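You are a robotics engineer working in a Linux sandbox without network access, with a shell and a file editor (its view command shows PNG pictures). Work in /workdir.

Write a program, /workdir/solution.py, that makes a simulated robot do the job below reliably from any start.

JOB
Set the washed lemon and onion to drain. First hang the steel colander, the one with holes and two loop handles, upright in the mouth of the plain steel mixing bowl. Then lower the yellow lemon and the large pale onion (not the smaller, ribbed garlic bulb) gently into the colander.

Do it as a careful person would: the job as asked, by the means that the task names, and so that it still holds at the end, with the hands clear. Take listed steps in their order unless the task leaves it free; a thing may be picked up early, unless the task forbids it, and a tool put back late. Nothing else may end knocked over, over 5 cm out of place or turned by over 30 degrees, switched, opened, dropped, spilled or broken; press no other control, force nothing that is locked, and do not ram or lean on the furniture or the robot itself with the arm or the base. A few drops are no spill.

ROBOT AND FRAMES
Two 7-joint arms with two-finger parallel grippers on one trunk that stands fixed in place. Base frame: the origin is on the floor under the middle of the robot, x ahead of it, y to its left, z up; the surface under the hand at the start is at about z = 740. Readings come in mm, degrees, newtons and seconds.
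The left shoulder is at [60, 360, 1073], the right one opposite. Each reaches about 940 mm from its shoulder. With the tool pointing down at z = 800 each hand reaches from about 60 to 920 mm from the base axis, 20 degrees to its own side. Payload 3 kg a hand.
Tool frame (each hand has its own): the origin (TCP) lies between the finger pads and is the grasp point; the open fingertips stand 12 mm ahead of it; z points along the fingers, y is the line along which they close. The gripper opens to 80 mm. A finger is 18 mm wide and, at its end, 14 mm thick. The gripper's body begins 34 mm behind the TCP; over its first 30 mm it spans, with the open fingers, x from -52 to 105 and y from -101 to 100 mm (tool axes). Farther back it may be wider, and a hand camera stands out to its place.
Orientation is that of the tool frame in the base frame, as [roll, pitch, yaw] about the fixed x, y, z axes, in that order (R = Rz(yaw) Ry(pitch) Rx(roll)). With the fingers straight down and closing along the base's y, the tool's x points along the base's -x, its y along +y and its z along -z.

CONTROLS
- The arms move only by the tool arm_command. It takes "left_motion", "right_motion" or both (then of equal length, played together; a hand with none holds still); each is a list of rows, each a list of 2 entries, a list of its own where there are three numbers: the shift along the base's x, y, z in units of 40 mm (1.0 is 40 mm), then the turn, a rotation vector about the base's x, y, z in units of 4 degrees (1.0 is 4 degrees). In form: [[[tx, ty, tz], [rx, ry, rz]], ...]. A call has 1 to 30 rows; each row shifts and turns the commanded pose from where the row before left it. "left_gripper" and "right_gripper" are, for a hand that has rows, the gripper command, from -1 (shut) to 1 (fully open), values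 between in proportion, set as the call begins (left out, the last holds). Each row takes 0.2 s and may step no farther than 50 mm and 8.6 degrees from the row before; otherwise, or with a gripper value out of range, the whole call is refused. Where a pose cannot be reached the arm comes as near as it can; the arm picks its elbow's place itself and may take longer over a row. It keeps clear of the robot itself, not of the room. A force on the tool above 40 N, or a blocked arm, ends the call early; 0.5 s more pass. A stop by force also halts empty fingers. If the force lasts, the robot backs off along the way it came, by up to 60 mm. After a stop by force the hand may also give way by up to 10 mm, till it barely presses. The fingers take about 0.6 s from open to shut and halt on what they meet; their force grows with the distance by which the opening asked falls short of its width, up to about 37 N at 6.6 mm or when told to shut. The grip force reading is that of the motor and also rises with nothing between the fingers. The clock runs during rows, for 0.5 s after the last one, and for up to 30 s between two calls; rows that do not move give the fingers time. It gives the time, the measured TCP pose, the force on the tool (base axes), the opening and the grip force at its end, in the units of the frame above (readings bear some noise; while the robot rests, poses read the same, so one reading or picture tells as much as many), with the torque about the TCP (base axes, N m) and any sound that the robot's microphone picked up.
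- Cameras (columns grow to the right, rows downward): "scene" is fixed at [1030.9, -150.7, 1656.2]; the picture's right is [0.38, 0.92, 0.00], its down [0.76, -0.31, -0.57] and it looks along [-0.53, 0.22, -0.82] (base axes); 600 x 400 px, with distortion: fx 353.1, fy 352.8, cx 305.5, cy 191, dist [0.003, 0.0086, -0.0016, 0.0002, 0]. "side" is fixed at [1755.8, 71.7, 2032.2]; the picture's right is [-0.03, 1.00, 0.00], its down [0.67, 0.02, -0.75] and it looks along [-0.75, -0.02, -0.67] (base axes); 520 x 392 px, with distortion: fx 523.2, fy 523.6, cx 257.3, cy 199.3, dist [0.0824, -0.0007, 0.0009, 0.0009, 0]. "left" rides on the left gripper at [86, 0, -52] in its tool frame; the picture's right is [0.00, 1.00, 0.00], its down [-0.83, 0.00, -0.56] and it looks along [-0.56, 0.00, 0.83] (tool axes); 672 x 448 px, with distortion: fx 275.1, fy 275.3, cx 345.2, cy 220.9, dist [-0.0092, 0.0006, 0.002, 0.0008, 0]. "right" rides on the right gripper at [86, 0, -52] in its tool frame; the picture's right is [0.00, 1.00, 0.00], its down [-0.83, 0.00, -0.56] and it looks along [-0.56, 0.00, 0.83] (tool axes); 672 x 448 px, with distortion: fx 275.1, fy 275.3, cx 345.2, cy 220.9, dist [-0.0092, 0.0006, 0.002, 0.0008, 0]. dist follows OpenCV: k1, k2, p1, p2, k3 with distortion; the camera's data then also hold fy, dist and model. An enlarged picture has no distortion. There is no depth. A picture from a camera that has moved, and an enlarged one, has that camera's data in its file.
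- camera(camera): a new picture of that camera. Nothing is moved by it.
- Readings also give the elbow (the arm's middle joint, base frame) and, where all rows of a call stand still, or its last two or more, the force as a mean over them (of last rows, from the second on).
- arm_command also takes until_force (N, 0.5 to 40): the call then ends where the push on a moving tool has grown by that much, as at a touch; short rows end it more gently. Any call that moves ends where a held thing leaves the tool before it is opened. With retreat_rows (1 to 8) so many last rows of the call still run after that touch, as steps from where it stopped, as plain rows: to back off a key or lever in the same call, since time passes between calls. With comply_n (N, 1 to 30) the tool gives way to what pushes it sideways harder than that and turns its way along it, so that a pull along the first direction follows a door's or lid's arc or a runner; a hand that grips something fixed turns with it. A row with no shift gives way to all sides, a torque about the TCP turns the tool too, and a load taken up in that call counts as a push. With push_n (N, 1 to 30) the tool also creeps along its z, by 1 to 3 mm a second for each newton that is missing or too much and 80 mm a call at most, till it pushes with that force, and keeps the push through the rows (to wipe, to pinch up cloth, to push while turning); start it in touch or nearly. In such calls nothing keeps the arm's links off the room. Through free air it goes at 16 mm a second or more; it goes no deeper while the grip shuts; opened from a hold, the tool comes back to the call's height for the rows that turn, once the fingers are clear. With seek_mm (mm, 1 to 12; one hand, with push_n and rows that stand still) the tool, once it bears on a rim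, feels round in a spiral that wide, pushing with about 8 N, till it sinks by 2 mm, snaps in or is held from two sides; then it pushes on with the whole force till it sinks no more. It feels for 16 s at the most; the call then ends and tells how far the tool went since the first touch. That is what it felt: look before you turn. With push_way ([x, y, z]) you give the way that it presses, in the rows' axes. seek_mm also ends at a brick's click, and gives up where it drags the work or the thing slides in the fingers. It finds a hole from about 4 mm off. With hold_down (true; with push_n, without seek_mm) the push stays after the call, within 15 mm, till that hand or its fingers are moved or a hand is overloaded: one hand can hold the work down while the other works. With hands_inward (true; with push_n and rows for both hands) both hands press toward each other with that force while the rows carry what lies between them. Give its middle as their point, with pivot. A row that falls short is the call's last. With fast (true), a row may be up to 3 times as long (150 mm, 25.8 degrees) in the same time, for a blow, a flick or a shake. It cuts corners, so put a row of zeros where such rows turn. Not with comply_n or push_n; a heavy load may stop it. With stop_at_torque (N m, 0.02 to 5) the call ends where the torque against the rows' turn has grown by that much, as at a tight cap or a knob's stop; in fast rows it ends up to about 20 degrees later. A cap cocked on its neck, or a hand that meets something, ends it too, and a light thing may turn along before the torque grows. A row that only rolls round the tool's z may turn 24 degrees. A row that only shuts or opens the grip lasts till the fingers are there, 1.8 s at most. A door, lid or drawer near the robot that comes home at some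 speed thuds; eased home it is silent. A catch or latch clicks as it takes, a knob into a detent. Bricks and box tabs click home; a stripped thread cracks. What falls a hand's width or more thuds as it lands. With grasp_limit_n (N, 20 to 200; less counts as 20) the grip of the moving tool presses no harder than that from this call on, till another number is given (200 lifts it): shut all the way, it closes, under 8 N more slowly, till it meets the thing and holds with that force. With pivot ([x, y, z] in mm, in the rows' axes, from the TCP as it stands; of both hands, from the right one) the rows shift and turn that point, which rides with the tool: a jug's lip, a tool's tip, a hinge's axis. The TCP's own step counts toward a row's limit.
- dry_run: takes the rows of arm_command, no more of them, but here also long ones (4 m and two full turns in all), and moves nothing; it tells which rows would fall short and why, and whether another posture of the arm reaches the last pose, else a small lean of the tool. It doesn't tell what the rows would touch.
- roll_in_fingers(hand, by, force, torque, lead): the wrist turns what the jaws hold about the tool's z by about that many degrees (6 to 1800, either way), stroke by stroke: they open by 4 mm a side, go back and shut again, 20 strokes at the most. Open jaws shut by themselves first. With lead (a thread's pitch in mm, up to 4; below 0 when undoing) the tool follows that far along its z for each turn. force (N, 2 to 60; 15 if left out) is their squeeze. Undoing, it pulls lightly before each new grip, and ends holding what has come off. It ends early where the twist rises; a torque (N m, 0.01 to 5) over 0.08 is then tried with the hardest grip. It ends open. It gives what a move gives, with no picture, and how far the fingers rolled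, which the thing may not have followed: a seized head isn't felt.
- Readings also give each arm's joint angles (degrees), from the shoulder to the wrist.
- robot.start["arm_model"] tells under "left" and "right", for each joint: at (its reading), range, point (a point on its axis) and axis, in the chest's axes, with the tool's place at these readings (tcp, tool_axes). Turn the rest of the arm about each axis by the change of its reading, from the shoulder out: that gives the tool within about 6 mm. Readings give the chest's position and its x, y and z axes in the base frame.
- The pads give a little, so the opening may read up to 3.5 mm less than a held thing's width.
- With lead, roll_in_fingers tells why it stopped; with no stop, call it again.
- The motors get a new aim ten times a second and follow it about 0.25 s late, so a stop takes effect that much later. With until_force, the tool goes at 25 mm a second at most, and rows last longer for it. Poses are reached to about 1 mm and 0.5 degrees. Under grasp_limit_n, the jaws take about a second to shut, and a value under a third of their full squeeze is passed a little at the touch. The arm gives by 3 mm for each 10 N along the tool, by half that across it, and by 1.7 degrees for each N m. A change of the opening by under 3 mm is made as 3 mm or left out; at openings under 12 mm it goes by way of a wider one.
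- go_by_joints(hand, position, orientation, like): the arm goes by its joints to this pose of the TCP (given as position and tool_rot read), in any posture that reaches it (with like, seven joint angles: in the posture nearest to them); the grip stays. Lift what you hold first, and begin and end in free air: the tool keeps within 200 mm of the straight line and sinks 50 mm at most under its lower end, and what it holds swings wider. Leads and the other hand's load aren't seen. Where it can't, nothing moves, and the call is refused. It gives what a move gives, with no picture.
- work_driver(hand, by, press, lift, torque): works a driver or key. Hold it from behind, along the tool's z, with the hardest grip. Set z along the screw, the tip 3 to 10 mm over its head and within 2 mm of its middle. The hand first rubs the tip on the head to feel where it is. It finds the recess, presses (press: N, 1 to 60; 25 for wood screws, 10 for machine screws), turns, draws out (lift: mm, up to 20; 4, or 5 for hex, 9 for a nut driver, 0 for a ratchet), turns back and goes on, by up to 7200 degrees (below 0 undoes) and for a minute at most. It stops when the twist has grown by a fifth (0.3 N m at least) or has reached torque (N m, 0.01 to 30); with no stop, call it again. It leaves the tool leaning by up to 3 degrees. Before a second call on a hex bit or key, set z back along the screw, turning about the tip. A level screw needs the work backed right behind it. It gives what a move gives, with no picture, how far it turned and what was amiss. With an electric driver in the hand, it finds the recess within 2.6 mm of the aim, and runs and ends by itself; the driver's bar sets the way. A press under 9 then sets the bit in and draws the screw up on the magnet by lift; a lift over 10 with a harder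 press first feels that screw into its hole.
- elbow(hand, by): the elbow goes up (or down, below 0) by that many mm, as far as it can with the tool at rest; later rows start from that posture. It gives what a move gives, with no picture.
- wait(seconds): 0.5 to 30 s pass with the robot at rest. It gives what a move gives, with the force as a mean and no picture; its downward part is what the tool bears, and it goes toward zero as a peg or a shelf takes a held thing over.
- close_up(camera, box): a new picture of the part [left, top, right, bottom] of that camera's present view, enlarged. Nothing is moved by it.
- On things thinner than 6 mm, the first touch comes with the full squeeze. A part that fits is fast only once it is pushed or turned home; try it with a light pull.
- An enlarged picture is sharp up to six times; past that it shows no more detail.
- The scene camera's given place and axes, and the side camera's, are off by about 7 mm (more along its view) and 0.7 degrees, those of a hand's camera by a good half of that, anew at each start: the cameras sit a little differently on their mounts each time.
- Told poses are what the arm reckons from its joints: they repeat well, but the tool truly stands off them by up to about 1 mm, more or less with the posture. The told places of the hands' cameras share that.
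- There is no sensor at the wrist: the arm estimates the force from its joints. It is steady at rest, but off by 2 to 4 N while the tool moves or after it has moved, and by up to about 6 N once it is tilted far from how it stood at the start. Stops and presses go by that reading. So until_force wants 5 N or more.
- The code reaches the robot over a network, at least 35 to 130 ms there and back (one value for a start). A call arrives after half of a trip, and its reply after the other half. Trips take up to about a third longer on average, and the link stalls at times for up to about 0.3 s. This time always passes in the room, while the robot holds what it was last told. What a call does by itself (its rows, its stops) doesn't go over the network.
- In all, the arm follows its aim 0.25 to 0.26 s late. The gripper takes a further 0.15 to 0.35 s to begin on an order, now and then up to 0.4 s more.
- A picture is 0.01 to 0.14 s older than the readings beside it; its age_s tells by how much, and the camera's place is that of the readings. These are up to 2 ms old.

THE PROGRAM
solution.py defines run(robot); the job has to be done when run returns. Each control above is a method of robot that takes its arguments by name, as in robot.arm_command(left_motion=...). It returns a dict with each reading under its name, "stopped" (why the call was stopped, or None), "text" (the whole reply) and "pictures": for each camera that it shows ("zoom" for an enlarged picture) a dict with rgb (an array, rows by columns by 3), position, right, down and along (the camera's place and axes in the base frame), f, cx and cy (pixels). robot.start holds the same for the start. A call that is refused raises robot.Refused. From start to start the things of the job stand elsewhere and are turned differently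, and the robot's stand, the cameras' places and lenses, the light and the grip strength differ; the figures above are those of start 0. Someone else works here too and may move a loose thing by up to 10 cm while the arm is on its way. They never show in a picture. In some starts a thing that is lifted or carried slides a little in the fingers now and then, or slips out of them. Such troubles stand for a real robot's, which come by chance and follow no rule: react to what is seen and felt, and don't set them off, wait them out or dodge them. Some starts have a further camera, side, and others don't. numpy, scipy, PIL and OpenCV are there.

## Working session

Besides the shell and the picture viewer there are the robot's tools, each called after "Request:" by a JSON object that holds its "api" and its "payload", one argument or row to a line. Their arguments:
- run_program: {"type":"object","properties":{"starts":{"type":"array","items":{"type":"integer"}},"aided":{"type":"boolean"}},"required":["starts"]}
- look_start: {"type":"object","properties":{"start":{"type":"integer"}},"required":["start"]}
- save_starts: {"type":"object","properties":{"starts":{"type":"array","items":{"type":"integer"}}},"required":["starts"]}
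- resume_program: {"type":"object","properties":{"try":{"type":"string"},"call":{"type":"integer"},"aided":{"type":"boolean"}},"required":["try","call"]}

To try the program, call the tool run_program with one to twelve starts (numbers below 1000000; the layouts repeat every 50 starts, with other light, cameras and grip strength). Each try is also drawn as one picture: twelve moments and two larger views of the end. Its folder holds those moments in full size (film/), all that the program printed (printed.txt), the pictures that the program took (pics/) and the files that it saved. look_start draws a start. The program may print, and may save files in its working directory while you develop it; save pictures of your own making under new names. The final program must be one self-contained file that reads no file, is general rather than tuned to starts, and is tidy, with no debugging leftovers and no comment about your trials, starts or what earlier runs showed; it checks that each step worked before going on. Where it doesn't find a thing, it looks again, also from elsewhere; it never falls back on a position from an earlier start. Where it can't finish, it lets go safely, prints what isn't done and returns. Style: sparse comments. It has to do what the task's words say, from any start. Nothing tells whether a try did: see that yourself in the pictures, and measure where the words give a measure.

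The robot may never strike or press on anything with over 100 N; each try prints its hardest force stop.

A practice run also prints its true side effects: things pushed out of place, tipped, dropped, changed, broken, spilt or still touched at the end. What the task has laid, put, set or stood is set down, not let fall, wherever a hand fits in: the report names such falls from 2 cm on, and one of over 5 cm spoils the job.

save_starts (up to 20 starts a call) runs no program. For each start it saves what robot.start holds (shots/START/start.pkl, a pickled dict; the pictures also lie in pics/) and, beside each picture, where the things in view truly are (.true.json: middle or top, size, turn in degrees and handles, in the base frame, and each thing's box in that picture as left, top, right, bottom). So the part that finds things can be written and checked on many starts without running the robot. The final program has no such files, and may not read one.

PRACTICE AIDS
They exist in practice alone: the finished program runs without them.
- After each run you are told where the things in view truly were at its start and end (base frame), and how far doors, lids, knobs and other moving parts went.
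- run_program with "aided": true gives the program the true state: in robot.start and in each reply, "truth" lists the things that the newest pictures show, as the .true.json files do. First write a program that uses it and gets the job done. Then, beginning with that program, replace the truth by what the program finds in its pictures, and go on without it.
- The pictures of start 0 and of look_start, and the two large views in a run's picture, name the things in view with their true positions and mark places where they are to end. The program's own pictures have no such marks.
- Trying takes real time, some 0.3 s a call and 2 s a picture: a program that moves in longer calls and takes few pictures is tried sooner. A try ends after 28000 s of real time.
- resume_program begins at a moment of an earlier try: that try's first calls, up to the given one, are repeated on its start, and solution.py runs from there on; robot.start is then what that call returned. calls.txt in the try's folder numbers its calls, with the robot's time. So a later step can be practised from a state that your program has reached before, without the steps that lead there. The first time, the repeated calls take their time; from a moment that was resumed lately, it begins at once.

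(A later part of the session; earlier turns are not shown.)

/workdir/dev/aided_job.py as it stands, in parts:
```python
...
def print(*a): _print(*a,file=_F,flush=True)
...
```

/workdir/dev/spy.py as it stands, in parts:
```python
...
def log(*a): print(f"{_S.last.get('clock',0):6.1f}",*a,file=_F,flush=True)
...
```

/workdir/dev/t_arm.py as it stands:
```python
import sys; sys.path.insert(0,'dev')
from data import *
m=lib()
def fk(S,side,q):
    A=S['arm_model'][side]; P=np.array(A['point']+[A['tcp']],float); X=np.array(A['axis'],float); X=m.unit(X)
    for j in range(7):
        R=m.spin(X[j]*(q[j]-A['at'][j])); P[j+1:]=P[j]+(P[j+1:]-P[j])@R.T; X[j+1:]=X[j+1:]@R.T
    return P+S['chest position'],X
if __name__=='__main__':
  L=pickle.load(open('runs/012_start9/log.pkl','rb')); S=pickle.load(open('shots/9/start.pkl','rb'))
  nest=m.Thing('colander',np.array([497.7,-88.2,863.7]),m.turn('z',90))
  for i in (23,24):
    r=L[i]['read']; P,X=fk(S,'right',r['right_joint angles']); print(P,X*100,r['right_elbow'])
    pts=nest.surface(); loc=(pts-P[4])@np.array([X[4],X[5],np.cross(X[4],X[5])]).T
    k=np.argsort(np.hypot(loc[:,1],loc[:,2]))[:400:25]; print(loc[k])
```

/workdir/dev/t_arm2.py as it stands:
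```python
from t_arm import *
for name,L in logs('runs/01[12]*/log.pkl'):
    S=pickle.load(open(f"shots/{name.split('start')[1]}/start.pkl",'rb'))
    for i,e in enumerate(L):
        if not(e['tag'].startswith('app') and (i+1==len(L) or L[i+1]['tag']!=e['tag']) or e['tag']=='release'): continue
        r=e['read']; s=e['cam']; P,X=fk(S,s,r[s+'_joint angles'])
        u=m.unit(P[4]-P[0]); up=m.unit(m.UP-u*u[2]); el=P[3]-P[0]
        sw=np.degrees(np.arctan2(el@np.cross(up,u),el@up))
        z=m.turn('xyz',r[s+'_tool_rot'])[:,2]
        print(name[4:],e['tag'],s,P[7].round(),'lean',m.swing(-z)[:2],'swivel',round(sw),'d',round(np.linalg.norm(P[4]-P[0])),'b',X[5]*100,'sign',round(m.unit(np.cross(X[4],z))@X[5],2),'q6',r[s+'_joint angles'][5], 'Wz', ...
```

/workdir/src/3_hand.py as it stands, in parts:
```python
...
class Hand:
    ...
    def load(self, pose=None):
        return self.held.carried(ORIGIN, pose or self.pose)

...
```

```bash
cd /workdir && cut -c1-190 runs/013_start13/dev.txt | head -50; echo; cut -c1-190 runs/013_start16/dev.txt | head -50
```

```text
  10.6 survey colander [519.7 248.5 844.7] s0.93 tilt0.0 yaw-0 | err [-0.3 -1.5 -6.6] yaw90 T0
  10.6 survey lemon [558.2   6.6 768.2] s0.97 tilt0.0 yaw-79 | err [2.2 0.6 0.2] yaw-2 T0
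  10.6 survey onion [ 815.1 -190.7  769. ] s1.00 tilt0.0 yaw0 | err [-0.9 -2.7 -0. ] yaw-50 T0
  10.6 survey bowl [ 483.  -214.8  847.2] s0.98 tilt0.0 yaw0 | err [ 2.   0.2 -2.3] yaw77 T0
  10.6 examine right bowl [ 483.  -214.8  847.2] pic 4
  23.4   calib True [-0.1 -0.2  0.4] [ 2.5 -0.8 -3. ]
  23.4   holes False 0.0029
  23.4   -> bowl [ 480.6 -215.1  849.8] s1.00 tilt0.0 yaw-0 | err [-0.4 -0.1  0.3] yaw77 T0 0.4s
  23.4 examine left colander [519.7 248.5 844.7] pic 7
  40.3   calib True [0.4 0.4 0.2] [ 7.1  2.8 -7. ]
  40.3   holes True 0.0619
  40.3   -> colander [519.3 249.6 851.6] s1.00 tilt0.0 yaw90 | err [-0.7 -0.4  0.3] yaw0 T0 0.5s
  40.3 check ['colander', 'lemon', 'onion']
  40.3 plans 32 0.0s [421.3 249.6 840.1] yaw-90 lean[  0. -12.] 36
  40.3 approach left colander [421.3 249.6 840.1] yaw-90 lean[  0. -12.] pic 10
  42.7     fit colander [518.6 250.1 851.5] s1.00 tilt0.0 yaw90 | err [-1.4  0.1  0.2] yaw0 T0
  47.4     fit colander [514.8 263.6 851.5] s0.12 tilt0.0 yaw90 | err [ 23.8 -28.4   0.2] yaw0 T0
  47.4   -> None
  49.8 examine left colander [519.3 249.6 851.6] pic 12
  57.5   holes True 0.0583
  57.5   -> colander [490.6 291.8 851.5] s1.00 tilt0.0 yaw90 | err [-0.4 -0.2  0.2] yaw0 T0 0.2s
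  57.5 check ['colander', 'lemon', 'onion']
  57.5 plans 32 0.0s [392.6 291.8 840. ] yaw-90 lean[  0. -12.] 36
  57.5 approach left colander [392.6 291.8 840. ] yaw-90 lean[  0. -12.] pic 14
  63.6     fit colander [490.4 292.7 851.5] s1.00 tilt0.0 yaw90 | err [-0.6  0.7  0.2] yaw0 T0
  68.2     fit colander [490.3 292.6 851.4] s0.88 tilt0.0 yaw90 | err [-0.7  0.6  0.1] yaw-0 T0
  70.7     fit colander [489.9 293.8 851.4] s0.71 tilt0.0 yaw90 | err [-1.1  1.8  0.1] yaw-0 T0
  70.7   -> [ 0.  98.2  9.1]
  72.9 take True 2.6 call 48
  75.8 plans 22 0.0s [ 383.7 -198.   866.2] yaw-100 lean[-1.6 -9.4] 0
  77.5   STOP 51 left [390.9, 292.7, 995.7] 0.0 stopped in row 6 (left hand): the held thing left the tool; the commanded pose is now the measured one
  77.5   move failed left [390.9 292.7 995.7] goal [ 383.7 -198.   995. ] 10.5
  79.0   SOUND {'heard': 'thud, thud'}
  79.0 PUT BACK False
  79.0 release left [390.8 292.7 995.7] 0.0 [ 488.8  293.3 1007.2] call 52
  79.0   truth col[306.0, 460.0, 59.0]t3 bow[481.0, -215.0, 795.0]t0 lem[556.0, 6.0, 768.0]t0 oni[816.0, -188.0, 779.0]t0
  83.0 examine left colander [488.8 293.3 851.5] pic 18
  89.8   -> None 0.9s
  89.8 examine left colander [488.8 293.3 851.5] pic 20
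  96.4   -> None 0.8s
  99.5   holes True 0.0307
  99.5   holes True 0.0587
  99.5   holes True 0.0576
  99.5   holes True 0.04
 104.9   holes False 0.0029
 104.9   holes True 0.0321
 104.9   holes True 0.0465
 104.9   holes True 0.0219
 104.9 examine right colander [ 481.  -215.5  869.6] pic 24
 111.3   -> None 1.0s

  10.6 survey colander [409.3 258.6 855.6] s0.96 tilt0.1 yaw0 | err [-1.7 -0.4  4.3] yaw-77 T0
  10.6 survey bowl [ 397.  -311.3  845.1] s0.96 tilt0.1 yaw-0 | err [-5.  -3.3 -4.4] yaw86 T0
  10.6 survey lemon [ 801.2 -191.8  768.2] s1.00 tilt0.0 yaw-87 | err [-11.8   0.2   0.2] yaw-9 T0
  10.6 survey onion [ 631.3 -148.1  769. ] s1.00 tilt0.0 yaw0 | err [-8.7 -4.1 -0. ] yaw-39 T0
  10.6 examine right bowl [ 397.  -311.3  845.1] pic 4
  22.9   calib True [ 0.3 -0.3 -0. ] [-0.9  2.3 -6.3]
  22.9   holes False 0.0045
  22.9   -> bowl [ 401.4 -307.1  849.6] s1.00 tilt0.0 yaw0 | err [-0.6  0.9  0.1] yaw86 T0 0.5s
  22.9 examine left colander [409.3 258.6 855.6] pic 7
  39.4   calib True [-0.  -0.1 -0.3] [-2.5 -0.8  3.7]
  39.4   holes True 0.0578
  39.4   -> colander [410.8 260.  851.7] s1.00 tilt0.0 yaw76 | err [-0.2  1.   0.4] yaw-1 T0 0.5s
  39.4 check ['colander', 'lemon', 'onion']
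  39.4 plans 34 0.0s [315.8 283.7 840.2] yaw-104 lean[ -2.9 -11.6] 36
  39.4   DRY left hand would fall short: row 1, 2, 3 (row 1: joint 4 at its end (1 is at the shoulder); short by 33.0 mm and 5.0 degrees; another posture of the arm reaches 
  39.4   DRY left hand would fall short: row 1, 2, 3 (row 1: the arm would meet the robot's body; short by 28.0 mm and 4.0 degrees; another posture of the arm reaches the la
  39.4   DRY left hand would fall short: row 1, 2, 3 (row 1: joint 4 at its end (1 is at the shoulder); short by 36.0 mm and 6.0 degrees; another posture of the arm reaches 
  39.4   DRY left hand would fall short: row 1, 2, 3 (row 1: the arm would meet the robot's body; short by 17.0 mm and 3.0 degrees; another posture of the arm reaches the la
  39.4   DRY left hand would fall short: row 5, 6, 7 (row 5: joint 2, 4 at its end (1 is at the shoulder); short by 32.0 mm and 29.0 degrees; another posture of the arm reac
  39.4   DRY left hand would fall short: row 5, 6, 7 (row 5: joint 2, 4 at its end (1 is at the shoulder); short by 32.0 mm and 27.0 degrees; another posture of the arm reac
  39.4   DRY left hand would fall short: row 2, 3, 4 (row 2: joint 4 at its end (1 is at the shoulder); short by 33.0 mm and 6.0 degrees; another posture of the arm reaches 
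  39.4   DRY left hand would fall short: row 2, 3, 4 (row 2: the arm would meet the robot's body; short by 5.0 mm and 1.0 degrees; another posture of the arm reaches the las
  39.4   DRY left hand would fall short: row 5, 6, 7 (row 5: the arm would meet the robot's body; short by 25.0 mm and 20.0 degrees; another posture of the arm reaches the l
  39.4 approach left colander [322.8 217.  840.2] yaw-64 lean[  5.3 -10.8] pic 10
  43.1     fit colander [409.7 260.  851.7] s1.00 tilt0.0 yaw76 | err [-1.3  1.   0.4] yaw-1 T0
  47.0   move failed left [307.8 211.5 916.8] goal [314.9 213.7 875.4] 0.2
  47.0   -> None
  48.8 examine left colander [410.8 260.  851.7] pic 11
  55.5   holes True 0.0594
  55.5   -> colander [410.6 259.9 851.7] s1.00 tilt0.0 yaw76 | err [-0.4  0.9  0.4] yaw-1 T0 0.3s
  55.5 check ['colander', 'lemon', 'onion']
  55.5 plans 34 0.0s [315.6 283.6 840.2] yaw-104 lean[ -2.9 -11.6] 36
  55.5   DRY left hand would fall short: row 4, 5, 6 (row 4: joint 2, 4 at its end (1 is at the shoulder); short by 38.0 mm and 30.0 degrees; another posture of the arm reac
  55.5   DRY left hand would fall short: row 4, 5, 6 (row 4: joint 2, 4 at its end (1 is at the shoulder); short by 36.0 mm and 25.0 degrees; another posture of the arm reac
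  55.5   DRY left hand would fall short: row 4, 5, 6 (row 4: joint 2, 4 at its end (1 is at the shoulder); short by 34.0 mm and 28.0 degrees; another posture of the arm reac
  55.5   DRY left hand would fall short: row 3, 4, 5 (row 3: the arm would meet the robot's body; short by 28.0 mm and 17.0 degrees; another posture of the arm reaches the l
  55.5   DRY left hand would fall short: row 2, 3, 4 (row 2: joint 4, 7 at its end (1 is at the shoulder); short by 46.0 mm and 14.0 degrees; another posture of the arm reac
  55.5   DRY left hand would fall short: row 2, 3, 4 (row 2: joint 2, 4 at its end (1 is at the shoulder); short by 38.0 mm and 9.0 degrees; another posture of the arm reach
  55.5   DRY left hand would fall short: row 4, 5, 6 (row 4: joint 2, 4 at its end (1 is at the shoulder); short by 20.0 mm and 18.0 degrees; another posture of the arm reac
  55.5   DRY left hand would fall short: row 2, 3, 4 (row 2: joint 2, 4 at its end (1 is at the shoulder); short by 30.0 mm and 6.0 degrees; another posture of the arm reach
  55.5   DRY left hand would fall short: row 4, 5, 6 (row 4: joint 2, 4 at its end (1 is at the shoulder); short by 4.0 mm and 3.0 degrees; another posture of the arm reache
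  55.5   DRY left hand would fall short: row 1, 2, 3 (row 1: the arm would meet the robot's body; short by 17.0 mm and 3.0 degrees; another posture of the arm reaches the la
  55.5 approach left colander [353.  339.2 840.2] yaw36 lean[-9.7 -7.1] pic 13
  58.2     fit colander [410.3 260.1 851.5] s0.98 tilt0.0 yaw76 | err [-0.7  1.1  0.2] yaw-1 T0
  60.4   move failed left [338.4 361.  958.9] goal [348.3 345.5 875.2] 0.3
  60.4   -> None
  61.1 examine left colander [410.6 259.9 851.7] pic 14
  68.7   holes True 0.0565
  68.7   -> colander [410.5 260.2 851.6] s1.00 tilt0.0 yaw78 | err [-0.5  1.2  0.3] yaw1 T0 0.2s
  68.7 check ['colander', 'lemon', 'onion']
```

View /workdir/runs/013_start13/film.png

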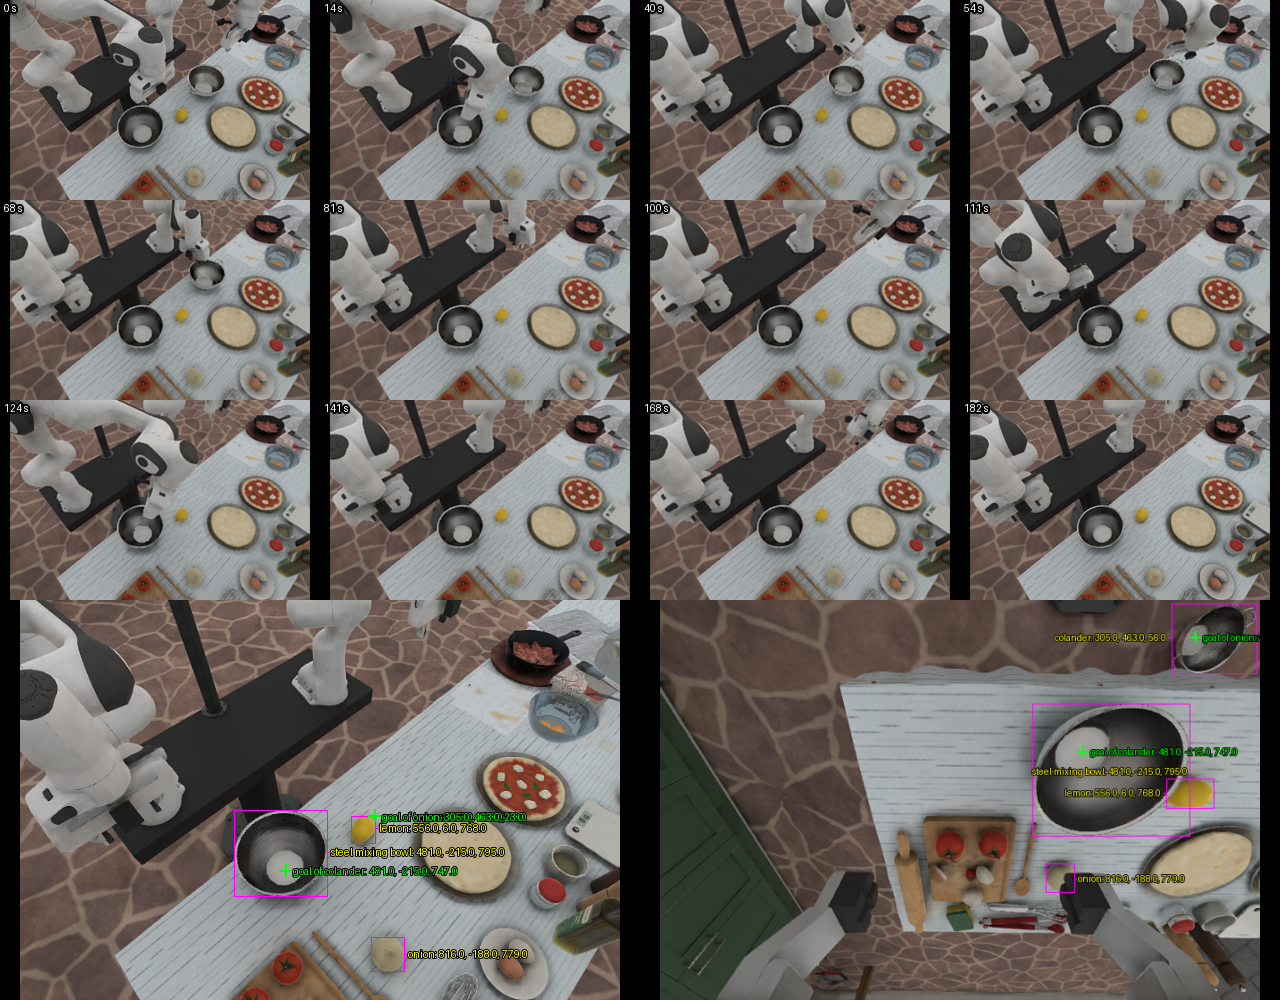

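```bash
cd /workdir && grep -v DRY runs/013_start16/dev.txt | cut -c1-170 | sed -n 14,80p; sed -n 40,52p runs/013_start16/calls.txt | cut -c1-420; python3 dev/t_arm2.py | head -0; python3 - <<'EOF'
import pickle
L=pickle.load(open('runs/013_start16/log.pkl','rb'))
for i,e in enumerate(L):
    if e['tag'].startswith('app'): r=e['read']; print(i,r['left_position'],r['left_tool_rot'],r['left_joint angles'],r['left_elbow'])
EOF
```

```text
  39.4 plans 34 0.0s [315.8 283.7 840.2] yaw-104 lean[ -2.9 -11.6] 36
  39.4 approach left colander [322.8 217.  840.2] yaw-64 lean[  5.3 -10.8] pic 10
  43.1     fit colander [409.7 260.  851.7] s1.00 tilt0.0 yaw76 | err [-1.3  1.   0.4] yaw-1 T0
  47.0   move failed left [307.8 211.5 916.8] goal [314.9 213.7 875.4] 0.2
  47.0   -> None
  48.8 examine left colander [410.8 260.  851.7] pic 11
  55.5   holes True 0.0594
  55.5   -> colander [410.6 259.9 851.7] s1.00 tilt0.0 yaw76 | err [-0.4  0.9  0.4] yaw-1 T0 0.3s
  55.5 check ['colander', 'lemon', 'onion']
  55.5 plans 34 0.0s [315.6 283.6 840.2] yaw-104 lean[ -2.9 -11.6] 36
  55.5 approach left colander [353.  339.2 840.2] yaw36 lean[-9.7 -7.1] pic 13
  58.2     fit colander [410.3 260.1 851.5] s0.98 tilt0.0 yaw76 | err [-0.7  1.1  0.2] yaw-1 T0
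  60.4   move failed left [338.4 361.  958.9] goal [348.3 345.5 875.2] 0.3
  60.4   -> None
  61.1 examine left colander [410.6 259.9 851.7] pic 14
  68.7   holes True 0.0565
  68.7   -> colander [410.5 260.2 851.6] s1.00 tilt0.0 yaw78 | err [-0.5  1.2  0.3] yaw1 T0 0.2s
  68.7 check ['colander', 'lemon', 'onion']
  68.7 plans 33 0.0s [314.6 280.5 840.1] yaw-102 lean[ -2.5 -11.7] 36
  68.7 approach left colander [350.1 337.4 840.1] yaw-142 lean[-9.5 -7.4] pic 16
  76.0     fit colander [411.3 260.1 851.6] s0.98 tilt0.0 yaw78 | err [0.3 1.1 0.3] yaw1 T0
  77.8   move failed left [335.6 357.9 967.9] goal [346.3 343.3 875.4] 0.4
  77.8   -> None
  78.6 examine left colander [410.5 260.2 851.6] pic 17
  87.4   holes True 0.058
  87.4   -> colander [410.6 259.7 851.6] s1.00 tilt0.0 yaw78 | err [-0.4  0.7  0.3] yaw1 T0 0.2s
  87.4 check ['colander', 'lemon', 'onion']
  87.4 plans 33 0.0s [314.8 280.1 840.1] yaw-102 lean[ -2.5 -11.7] 36
  87.4 approach left colander [506.5 239.4 840.1] yaw-102 lean[ 2.5 11.7] pic 19
  93.0     fit colander [411.6 259.5 851.6] s0.98 tilt0.0 yaw78 | err [0.6 0.5 0.3] yaw1 T0
  97.7     fit colander [411.8 259.7 851.6] s0.86 tilt0.0 yaw78 | err [0.8 0.7 0.3] yaw1 T0
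 100.1     fit colander [413.  262.9 851.6] s0.65 tilt0.0 yaw78 | err [2.  3.9 0.3] yaw1 T0
 100.1   -> [  0.  -98.2   9.1]
 102.2 take True 2.8 call 105
 105.1 plans 15 0.0s [ 435.1 -214.6  866. ] yaw-20 lean[-8.9  3.2] 0
 105.1 PUT BACK True
 113.8   STOP 122 left [509.3, 238.1, 841.2] 2.8 stopped in row 20 (left hand): the force on the tool changed by as much as was asked; the commanded pose now l
 113.8   move failed left [509.3 238.1 841.2] goal [507.7 239.3 840.1] 0.2
 113.8 release left [509.3 238.1 841.2] 2.8 [413.5 258.6 853. ] call 122
 113.8   truth col[413.0, 257.0, 797.0]t0 bow[402.0, -308.0, 795.0]t0 lem[813.0, -192.0, 768.0]t0 oni[640.0, -144.0, 779.0]t0
 117.6 examine left colander [411.8 259.7 851.5] pic 23
 125.6   holes True 0.0573
 125.6   -> colander [411.9 258.3 851.6] s1.00 tilt0.0 yaw78 | err [-0.1  1.3  0.3] yaw-0 T0 0.2s
 125.6 check ['colander', 'lemon', 'onion']
 125.6 plans 33 0.0s [316.  278.7 840.1] yaw-102 lean[ -2.5 -11.7] 36
 125.6 approach left colander [507.8 238.  840.1] yaw-102 lean[ 2.5 11.7] pic 25
 131.0     fit colander [412.7 257.7 851.6] s0.97 tilt0.0 yaw78 | err [0.7 0.7 0.3] yaw0 T0
 135.7     fit colander [412.9 257.7 851.5] s0.88 tilt0.0 yaw78 | err [0.9 0.7 0.2] yaw0 T0
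 138.2     fit colander [414.1 260.9 851.7] s0.69 tilt0.0 yaw78 | err [2.1 3.9 0.4] yaw-0 T0
 138.2   -> [  0.  -98.2   9.1]
 140.2 take True 2.8 call 146
 143.2 plans 15 0.0s [ 435.1 -214.6  866. ] yaw-20 lean[-8.9  3.2] 0
 143.2 PUT BACK True
 151.5 release left [509.3 236.6 842.6] 2.8 [413.4 257.2 853.6] call 163
 151.5   truth col[413.0, 257.0, 797.0]t0 bow[402.0, -308.0, 795.0]t0 lem[813.0, -192.0, 768.0]t0 oni[640.0, -144.0, 779.0]t0
 155.3 examine left colander [412.9 257.7 851.5] pic 29
 163.3   holes True 0.0592
 163.3   -> colander [413.  257.6 851.6] s1.00 tilt0.0 yaw78 | err [-0.   0.6  0.3] yaw0 T0 0.3s
 163.3 check ['colander', 'lemon', 'onion']
 163.3 plans 33 0.0s [317.1 278.  840.1] yaw-102 lean[ -2.5 -11.7] 36
 163.3 approach left colander [508.8 237.3 840.1] yaw-102 lean[ 2.5 11.7] pic 31
 169.5     fit colander [413.9 257.3 851.6] s0.97 tilt0.0 yaw78 | err [0.9 0.3 0.3] yaw0 T0
 174.2     fit colander [413.7 256.9 851.6] s0.86 tilt0.0 yaw78 | err [ 0.7 -0.1  0.3] yaw0 T0
 176.6     fit colander [415.5 260.3 851.7] s0.71 tilt0.0 yaw78 | err [2.5 3.3 0.4] yaw-0 T0
 176.6   -> [  0.  -98.2   9.1]
 178.7 take True 2.8 call 188
 181.6 plans 15 0.0s [ 435.1 -214.6  866. ] yaw-20 lean[-8.9  3.2] 0
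40 46.3 s arm_command
41 47.0 s arm_command
42 48.8 s arm_command
43 48.9 s dry_run
44 51.8 s arm_command
45 51.8 s camera
46 52.0 s dry_run
47 55.5 s arm_command
48 55.6 s camera
49 55.8 s dry_run
50 55.8 s dry_run
51 55.9 s dry_run
52 55.9 s dry_run
10 [298.5, 205.7, 967.3] [167.8, 0.2, 115.8] [64.3, -50.6, -32.7, 173.8, -45.0, 55.7, 4.4] [13.2, 559.0, 1327.0]
13 [337.3, 361.5, 967.4] [-167.8, 0.0, -143.7] [40.6, -74.1, -61.4, 173.8, -55.8, 65.7, 70.0] [-115.9, 606.0, 1196.8]
16 [334.8, 358.7, 969.1] [168.3, -0.4, 37.9] [44.4, -81.4, -64.0, 173.7, -60.9, 72.7, -103.8] [-107.0, 628.0, 1156.0]
19 [533.1, 232.1, 967.3] [-168.1, 0.0, 77.8] [114.8, -36.7, -93.6, 125.3, -36.4, 70.5, -59.8] [216.0, 501.0, 1323.1]
20 [515.8, 236.1, 876.0] [-168.1, 0.0, 78.0] [121.6, -40.1, -106.0, 131.1, -44.7, 60.0, -55.3] [243.1, 507.0, 1300.0]
21 [508.4, 237.8, 840.9] [-168.1, 0.0, 77.9] [124.7, -42.3, -111.3, 132.2, -48.9, 56.5, -53.2] [257.2, 508.9, 1287.1]
25 [534.2, 231.6, 967.9] [-168.1, -0.2, 77.8] [115.0, -50.6, -89.6, 123.6, -47.8, 79.0, -51.8] [238.0, 545.9, 1273.9]
26 [516.1, 235.5, 877.1] [-168.2, -0.2, 78.0] [117.8, -53.7, -99.9, 129.6, -56.3, 69.8, -48.0] [255.0, 555.0, 1249.0]
27 [509.0, 236.6, 841.9] [-168.2, -0.2, 78.0] [119.9, -55.0, -104.7, 130.7, -60.0, 66.3, -46.5] [263.9, 555.1, 1237.0]
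31 [535.2, 231.8, 967.5] [-168.3, 0.0, 77.9] [115.3, -57.3, -87.7, 123.0, -52.7, 83.3, -48.7] [247.1, 563.1, 1247.0]
32 [516.9, 234.8, 876.3] [-168.3, 0.0, 77.9] [116.9, -61.0, -97.4, 128.7, -61.6, 75.1, -45.3] [260.2, 574.1, 1217.1]
33 [509.6, 236.4, 841.3] [-168.3, 0.0, 77.9] [118.1, -62.1, -101.9, 130.0, -65.1, 71.8, -44.1] [265.9, 575.1, 1206.1]Traceback (most recent call last):
  File "/workdir/dev/t_arm2.py", line 10, in <module>
    print(name[4:],e['tag'],s,P[7].round(),'lean',m.swing(-z)[:2],'swivel',round(sw),'d',round(np.linalg.norm(P[4]-P[0])),'b',X[5]*100,'sign',round(m.unit(np.cross(X[4],z))@X[5],2),'q6',r[s+'_joint angles'][5], 'Wz',P[4][2].round())
    ~~~~~^^^^^^^^^^^^^^^^^^^^^^^^^^^^^^^^^^^^^^^^^^^^^^^^^^^^^^^^^^^^^^^^^^^^^^^^^^^^^^^^^^^^^^^^^^^^^^^^^^^^^^^^^^^^^^^^^^^^^^^^^^^^^^^^^^^^^^^^^^^^^^^^^^^^^^^^^^^^^^^^^^^^^^^^^^^^^^^^^^^^^^^^^^^^^^^^^^^^^^^^^^^^^^^^^^^^^^^^^^^^^^^
BrokenPipeError: [Errno 32] Broken pipe
```

```bash
cd /workdir && grep -E "^ 105.1" runs/013_start16/dev.txt | cut -c1-200 | head -20; for d in runs/013_*; do echo $d $(grep -c DRY $d/dev.txt) $(grep -c "move failed" $d/dev.txt) $(grep -E "SLID|DRIFT|PUT BACK|SOUND|-> None|-> False" $d/dev.txt | cut -c1-100 | tr '\n' ';' | cut -c1-300); done; cat runs/013_start9/dev.txt | sed -n '/check ..lemon/,$p' | cut -c1-170 | head -50
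```

```text
 105.1 plans 15 0.0s [ 435.1 -214.6  866. ] yaw-20 lean[-8.9  3.2] 0
 105.1   DRY left hand would fall short: row 3, 4 (row 3: joint 1 at its end (1 is at the shoulder); short by 90.0 mm and 16.0 degrees; another posture of the arm reaches th
 105.1   DRY left hand would fall short: row 3, 4 (row 3: joint 1 at its end (1 is at the shoulder); short by 79.0 mm and 16.0 degrees; another posture of the arm reaches th
 105.1   DRY left hand would fall short: row 3, 4 (row 3: joint 1 at its end (1 is at the shoulder); short by 74.0 mm and 16.0 degrees; another posture of the arm reaches th
 105.1   DRY left hand would fall short: row 2, 3 (row 2: joint 1 at its end (1 is at the shoulder); short by 104.0 mm and 15.0 degrees; another posture of the arm reaches t
 105.1   DRY left hand would fall short: row 2, 3 (row 2: joint 1 at its end (1 is at the shoulder); short by 123.0 mm and 15.0 degrees; another posture of the arm reaches t
 105.1   DRY left hand would fall short: row 3, 4 (row 3: joint 1 at its end (1 is at the shoulder); short by 73.0 mm and 17.0 degrees; another posture of the arm reaches th
 105.1   DRY left hand would fall short: row 2, 3 (row 2: joint 1 at its end (1 is at the shoulder); short by 144.0 mm and 15.0 degrees; another posture of the arm reaches t
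 105.1   DRY left hand would fall short: row 2, 3 (row 2: joint 1 at its end (1 is at the shoulder); short by 166.0 mm and 14.0 degrees; another posture of the arm reaches t
 105.1   DRY left hand would fall short: row 4, 5 (row 4: joint 1 at its end (1 is at the shoulder); short by 80.0 mm and 20.0 degrees; another posture of the arm reaches th
 105.1   DRY left hand would fall short: row 2, 3 (row 2: joint 1 at its end (1 is at the shoulder); short by 189.0 mm and 12.0 degrees; another posture of the arm reaches t
 105.1   DRY left hand would fall short: row 4, 5 (row 4: joint 1 at its end (1 is at the shoulder); short by 89.0 mm and 24.0 degrees; another posture of the arm reaches th
 105.1   DRY left hand would fall short: row 3, 4, 5 (row 3: joint 1 at its end (1 is at the shoulder); short by 130.0 mm and 26.0 degrees; another posture of the arm reache
 105.1   DRY left hand would fall short: row 3, 4, 5 (row 3: joint 1 at its end (1 is at the shoulder); short by 116.0 mm and 26.0 degrees; another posture of the arm reache
 105.1   DRY left hand would fall short: row 3, 4, 5 (row 3: joint 1 at its end (1 is at the shoulder); short by 100.0 mm and 24.0 degrees; another posture of the arm reache
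 105.1 PUT BACK True
runs/013_start11 0 0
runs/013_start12 2 1 49.7 -> None;
runs/013_start13 0 1 47.4 -> None; 79.0 SOUND {'heard': 'thud, thud'}; 79.0 PUT BACK False; 89.8 -> None 0.9s; 96.4 -> None 0.8s; 111.3 -> None 1.0s; 127.7 -> None 1.0s; 137.8 -> None 1.0s; 153.9 -> None 0.9s; 162.2 -> None 0.9s; 179.5 -> None 0.9s;
runs/013_start14 6 1 49.2 -> None;
runs/013_start15 0 0
runs/013_start16 90 4 47.0 -> None; 60.4 -> None; 77.8 -> None; 105.1 PUT BACK True; 143.2 PUT BACK True; 181.6 PUT BACK True;
runs/013_start3 11 1 50.2 -> None;
runs/013_start7 0 0
runs/013_start8 2 0
runs/013_start9 0 2 50.2 -> None;
 130.5 check ['lemon', 'onion']
 130.5 examine right lemon [872.2 -86.2 768.2] pic 28
 138.2   -> lemon [875.9 -85.7 768.4] s0.93 tilt0.1 yaw-28 | err [ 2.9 -1.7  0.4] yaw2 T0 0.3s
 138.2 plans 23 0.2s [874.9 -85.7 770.7] yaw162 lean[  0.2 -23.3] 76
 138.2 approach right lemon [874.9 -85.7 770.7] yaw162 lean[  0.2 -23.3] pic 30
 147.9     fit lemon [876.1 -85.1 768.2] s0.97 tilt0.1 yaw-32 | err [ 3.1 -1.1  0.2] yaw-2 T0
 151.5     fit lemon [877.4 -86.  767.9] s0.81 tilt0.2 yaw-32 | err [ 4.4 -2.  -0.1] yaw-2 T0
 154.7     fit lemon [874.8 -84.  767.9] s0.83 tilt0.1 yaw-31 | err [ 1.8 -0.  -0.1] yaw-1 T0
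 154.7   -> [ 0.  -0.   2.6]
 157.4 take True 53.6 call 96
 160.4 plans 10 0.2s [527.6 -85.4 808.4] yaw121 lean[  1.2 -16.7] 3
 166.2 review right [527.7 -85.9 940.5] 53.6 pic 33 load lemon [528.4 -85.8 938. ] s0.93 tilt16.0 yaw-66 | err [ 1.4 -4.8 -2. ] yaw2 T16
 170.7   -> True
 175.6 review right [527.7 -86.4 853.7] 53.6 pic 35 load lemon [528.4 -86.4 851.2] s0.93 tilt15.9 yaw-66 | err [ 2.4 -4.4 -1.8] yaw2 T16
 175.6   -> True
 181.7 release right [528.4 -86.7 805.9] 53.6 [529.1 -86.7 803.4] call 107
 181.7   truth col[493.0, -88.0, 808.0]t5 bow[493.0, -88.0, 795.0]t0 lem[527.0, -82.0, 805.0]t16 oni[723.0, -152.0, 779.0]t0
 185.6 examine right colander [497.7 -88.2 862.9] pic 38
 199.3   holes True 0.0576
 199.3   -> colander [497.6 -88.5 863.2] s1.00 tilt4.3 yaw90 | err [ 4.6 -0.5 -0.1] yaw-0 T5 0.9s
 199.3 check ['onion']
 199.3   inside lemon [522.8 -85.8 801.4] s0.98 tilt0.0 yaw-70 | err [ 0.8 -2.8  4.4] yaw-6 T23
 199.3 examine right onion [ 719.9 -152.2  769. ] pic 40
 207.7   -> onion [ 722.8 -151.7  769. ] s1.00 tilt0.0 yaw-0 | err [-0.2  0.3 -0. ] yaw82 T0 0.2s
 207.7 plans 319 0.8s [ 723.3 -149.   772.5] yaw80 lean[-37.4   6.6] 80
 207.7 approach right onion [ 723.8 -154.3  772.5] yaw-70 lean[35.7 13. ] pic 42
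 212.5     fit onion [ 722.7 -151.8  768.9] s1.00 tilt0.0 yaw-0 | err [-0.3  0.2 -0.1] yaw82 T0
 216.3     fit onion [ 722.9 -151.3  768.8] s1.00 tilt0.0 yaw-0 | err [-0.1  0.7 -0.2] yaw82 T0
 219.4     fit onion [ 722.5 -151.7  768.8] s0.97 tilt0.0 yaw0 | err [-0.5  0.3 -0.2] yaw82 T0
 219.4   -> [0.  0.  4.5]
 221.8 take True 72.0 call 131
 224.8 plans 10 0.4s [ 465.6 -105.7  826. ] yaw-5 lean[-6.6 20.9] 3
 230.7 review right [ 466.6 -106.2  940.8] 72.0 pic 45 load onion [ 465.  -106.7  936.6] s1.00 tilt19.5 yaw67 | err [ 3.  -0.7  0.6] yaw81 T19
 235.2   -> True
 239.3 review right [ 466.1 -106.   872.2] 72.0 pic 47 load onion [ 464.5 -106.5  868. ] s1.00 tilt19.4 yaw67 | err [ 2.5 -0.5  1. ] yaw81 T19
 239.3   -> True
 245.4 release right [ 466.4 -106.5  823.6] 72.0 [ 464.8 -107.   819.4] call 142
 245.4   truth col[493.0, -88.0, 808.0]t5 bow[493.0, -88.0, 795.0]t0 lem[522.0, -83.0, 797.0]t23 oni[462.0, -106.0, 829.0]t19
 249.4 examine right colander [497.6 -88.5 863.2] pic 50
 261.7   holes True 0.0413
 261.7   -> colander [497.9 -88.4 863.6] s1.00 tilt4.3 yaw90 | err [ 4.9 -0.4  0.3] yaw-0 T5 0.8s
 261.7 check []
 261.7   inside lemon [529.7 -79.1 802.8] s0.98 tilt0.0 yaw110 | err [ 1.7 -2.1  4.8] yaw-3 T13
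 261.7   inside onion [ 473.7 -112.5  804.1] s0.98 tilt0.0 yaw0 | err [-0.3 -0.5  3.1] yaw14 T3
 266.0 END 153 calls 52 pics col[493.0, -88.0, 808.0]t5 bow[493.0, -88.0, 795.0]t0 lem[528.0, -77.0, 798.0]t13 oni[474.0, -112.0, 811.0]t3
```

```bash
cd /workdir && for n in 3 9 12 14 8; do echo == $n; grep -E "DRY|move failed|approach|STOP" runs/013_start$n/dev.txt | cut -c1-165; done; sed -n '/approach left/,/check ..lemon/p' runs/013_start9/dev.txt | cut -c1-150 | head -30
```

```text
== 3
  42.8   DRY left hand would fall short: row 1, 2, 3 (row 1: the arm would meet the robot's body; short by 17.0 mm and 3.0 degrees; another posture of the arm reache
  42.8   DRY left hand would fall short: row 1, 2, 3 (row 1: joint 4 at its end (1 is at the shoulder); short by 23.0 mm and 4.0 degrees; another posture of the arm 
  42.8   DRY left hand would fall short: row 1, 2, 3 (row 1: the arm would meet the robot's body; short by 7.0 mm and 1.0 degrees; another posture of the arm reaches
  42.8   DRY left hand would fall short: row 1, 2, 3 (row 1: the arm would meet the robot's body; short by 27.0 mm and 4.0 degrees; another posture of the arm reache
  42.8 approach left colander [324.1 210.3 840. ] yaw-76 lean[  2.9 -11.6] pic 10
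  50.2   move failed left [302.3 207.2 944.9] goal [316.2 209.4 875.2] 0.2
  59.0   DRY left hand would fall short: row 4, 5, 6 (row 4: joint 2, 4 at its end (1 is at the shoulder); short by 18.0 mm and 12.0 degrees; another posture of the 
  59.0   DRY left hand would fall short: row 4, 5, 6 (row 4: joint 2, 4 at its end (1 is at the shoulder); short by 22.0 mm and 16.0 degrees; another posture of the 
  59.0   DRY left hand would fall short: row 4, 5, 6 (row 4: joint 2, 4 at its end (1 is at the shoulder); short by 18.0 mm and 14.0 degrees; another posture of the 
  59.0   DRY left hand would fall short: row 2, 3, 4 (row 2: joint 4, 7 at its end (1 is at the shoulder); short by 39.0 mm and 13.0 degrees; another posture of the 
  59.0   DRY left hand would fall short: row 2, 3, 4 (row 2: joint 2, 4 at its end (1 is at the shoulder); short by 20.0 mm and 5.0 degrees; another posture of the a
  59.0   DRY left hand would fall short: row 4, 5, 6 (row 4: joint 2, 4 at its end (1 is at the shoulder); short by 9.0 mm and 8.0 degrees; another posture of the ar
  59.0   DRY left hand would fall short: row 2, 3, 4 (row 2: joint 2, 4 at its end (1 is at the shoulder); short by 10.0 mm and 2.0 degrees; another posture of the a
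  59.0 approach left colander [338.2 179.1 840. ] yaw-56 lean[ 6.7 -9.9] pic 13
 122.1 approach right lemon [ 660.  -109.8  770.4] yaw68 lean[-17.7  15.2] pic 25
 185.2 approach right onion [ 760.9 -208.8  773.5] yaw90 lean[-35.   0.] pic 37
== 9
  43.0 approach left colander [421.5 250.6 839.8] yaw-90 lean[  0. -12.] pic 10
  61.1 approach left colander [427.8 340.9 839.7] yaw-90 lean[ -0. -12.] pic 14
  91.8   STOP 55 left [395.3, -88.9, 983.8] 2.8 stopped in row 4 (left hand): the force on the tool changed by as much as was asked; the commanded pose now li
  91.8   move failed left [395.3 -88.9 983.8] goal [394.6 -87.3 911.4] 0.1
  99.4   STOP 61 left [393.9, -87.3, 915.0] 2.8 stopped in row 17 (left hand): the force on the tool changed by as much as was asked; the commanded pose now l
  99.4   move failed left [393.9 -87.3 915. ] goal [394.6 -87.3 911.4] 0.1
 138.2 approach right lemon [874.9 -85.7 770.7] yaw162 lean[  0.2 -23.3] pic 30
 207.7 approach right onion [ 723.8 -154.3  772.5] yaw-70 lean[35.7 13. ] pic 42
== 12
  42.6 approach left colander [321.1 185.6 840. ] yaw-90 lean[ -0. -12.] pic 10
  49.7   move failed left [302.  185.7 932.2] goal [313.7 186.6 875.5] 0.4
  58.9   DRY left hand would fall short: row 4, 5, 6 (row 4: joint 2, 4 at its end (1 is at the shoulder); short by 8.0 mm and 5.0 degrees; another posture of the ar
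  58.9   DRY left hand would fall short: row 4, 5, 6 (row 4: joint 2, 4 at its end (1 is at the shoulder); short by 7.0 mm and 5.0 degrees; another posture of the ar
  58.9 approach left colander [327.1 152.3 840. ] yaw-70 lean[  4.1 -11.3] pic 13
 121.5 approach right lemon [ 730.  -103.5  769. ] yaw130 lean[ 0. -0.] pic 25
 188.9 approach right onion [ 724.  -219.9  772.5] yaw80 lean[-37.4   6.6] pic 37
== 14
  42.1   DRY left hand would fall short: row 1, 2, 3 (row 1: the arm would meet the robot's body; short by 6.0 mm and 1.0 degrees; another posture of the arm reaches
  42.1   DRY left hand would fall short: row 1, 2, 3 (row 1: the arm would meet the robot's body; short by 14.0 mm and 2.0 degrees; another posture of the arm reache
  42.1 approach left colander [332.8 216.9 840.4] yaw-78 lean[  2.5 -11.7] pic 10
  49.2   move failed left [314.1 212.4 934.9] goal [326.1 215.5 875.6] 0.1
  58.2   DRY left hand would fall short: row 4, 5, 6 (row 4: the arm would meet the robot's body; short by 22.0 mm and 16.0 degrees; another posture of the arm reach
  58.2   DRY left hand would fall short: row 4, 5, 6 (row 4: joint 2, 4 at its end (1 is at the shoulder); short by 15.0 mm and 11.0 degrees; another posture of the 
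  58.2   DRY left hand would fall short: row 4, 5, 6 (row 4: joint 2, 4 at its end (1 is at the shoulder); short by 11.0 mm and 9.0 degrees; another posture of the a
  58.2   DRY left hand would fall short: row 2, 3, 4 (row 2: joint 2, 4 at its end (1 is at the shoulder); short by 17.0 mm and 5.0 degrees; another posture of the a
  58.2 approach left colander [346.2 185.1 840.3] yaw-58 lean[  6.4 -10.2] pic 13
 121.7 approach right lemon [ 679.1 -147.3  769. ] yaw40 lean[ 0. -0.] pic 25
 185.4 approach right onion [ 825.9 -191.5  773.2] yaw50 lean[ 27.6 -23.1] pic 37
== 8
  40.9 approach left colander [472.3 149.9 840.1] yaw-90 lean[ -0. -12.] pic 10
  56.3   DRY left hand would fall short: row 2, 3 (row 2: the arm would meet the other arm; short by 38.0 mm and 1.0 degrees; another posture of the arm reaches the 
  56.3   DRY left hand would fall short: row 2, 3 (row 2: the arm would meet the other arm; short by 13.0 mm and 1.0 degrees; another posture of the arm reaches the 
 103.8 approach right lemon [ 924.1 -224.5  770.6] yaw0 lean[  0. -30.] pic 22
 166.5 approach right onion [ 758.6 -286.1  772.5] yaw80 lean[-37.4   6.6] pic 34
  43.0 approach left colander [421.5 250.6 839.8] yaw-90 lean[  0. -12.] pic 10
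  45.5     fit colander [519.5 250.2 851. ] s0.98 tilt0.0 yaw90 | err [-0.5  0.2 -0.3] yaw0 T0
  50.2     fit colander [514.7 251.3 851. ] s0.19 tilt0.0 yaw90 | err [-11.3 -88.7  -0.3] yaw-0 T0
  50.2   -> None
  52.8 examine left colander [519.5 250.6 851.3] pic 12
  61.1   holes True 0.0298
  61.1   -> colander [525.8 340.9 851.2] s1.00 tilt0.0 yaw90 | err [-0.2  0.9 -0.1] yaw0 T0 0.3s
  61.1 check ['colander', 'lemon', 'onion']
  61.1 plans 34 0.0s [427.8 340.9 839.7] yaw-90 lean[ -0. -12.] 36
  61.1 approach left colander [427.8 340.9 839.7] yaw-90 lean[ -0. -12.] pic 14
  66.7     fit colander [524.9 340.9 851.1] s1.00 tilt0.0 yaw90 | err [-1.1  0.9 -0.2] yaw-0 T0
  71.4     fit colander [524.9 341.6 851. ] s0.82 tilt0.0 yaw90 | err [-1.1  1.6 -0.3] yaw0 T0
  73.9     fit colander [524.5 343.6 851.1] s0.59 tilt0.0 yaw90 | err [-1.5  3.6 -0.2] yaw-0 T0
  73.9   -> [ 0.  98.2  9.1]
  76.1 take True 2.8 call 47
  79.1 plans 27 0.0s [394.6 -87.3 866.4] yaw-90 lean[-0.  -9.5] 0
  85.0 review left [395.3 -88.6 996.8] 2.8 pic 17 load colander [ 493.7  -88.9 1004. ] s1.00 tilt2.5 yaw90 | err [2.7 0.1 0.7] yaw-0 T3
  89.5   -> True
  91.8   STOP 55 left [395.3, -88.9, 983.8] 2.8 stopped in row 4 (left hand): the force on the tool changed by as much as was asked; the commanded pos
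  91.8   move failed left [395.3 -88.9 983.8] goal [394.6 -87.3 911.4] 0.1
  93.3 plans 27 0.0s [394.6 -87.3 866.4] yaw-90 lean[-0.  -9.5] 0
  94.5 review left [394.9 -87.3 995.3] 2.8 pic 19 load colander [ 493.3  -87.5 1002.5] s1.00 tilt2.5 yaw90 | err [2.3 0.5 0.2] yaw-0 T3
  94.5   -> True
  99.4   STOP 61 left [393.9, -87.3, 915.0] 2.8 stopped in row 17 (left hand): the force on the tool changed by as much as was asked; the commanded po
  99.4   move failed left [393.9 -87.3 915. ] goal [394.6 -87.3 911.4] 0.1
 101.0 plans 27 0.0s [394.6 -87.3 866.4] yaw-90 lean[-0.  -9.5] 0
 103.2 review left [395.4 -87.  995.6] 2.8 pic 21 load colander [ 493.8  -86.3 1003.2] s1.00 tilt2.3 yaw90 | err [ 2.8 -0.3  0.9] yaw-1 T2
 103.2   -> True
 108.0 review left [395.2 -86.9 912.4] 2.8 pic 23 load colander [493.6 -86.4 920.1] s1.00 tilt2.2 yaw90 | err [2.6 0.6 0.8] yaw0 T2
 108.0   -> True
```

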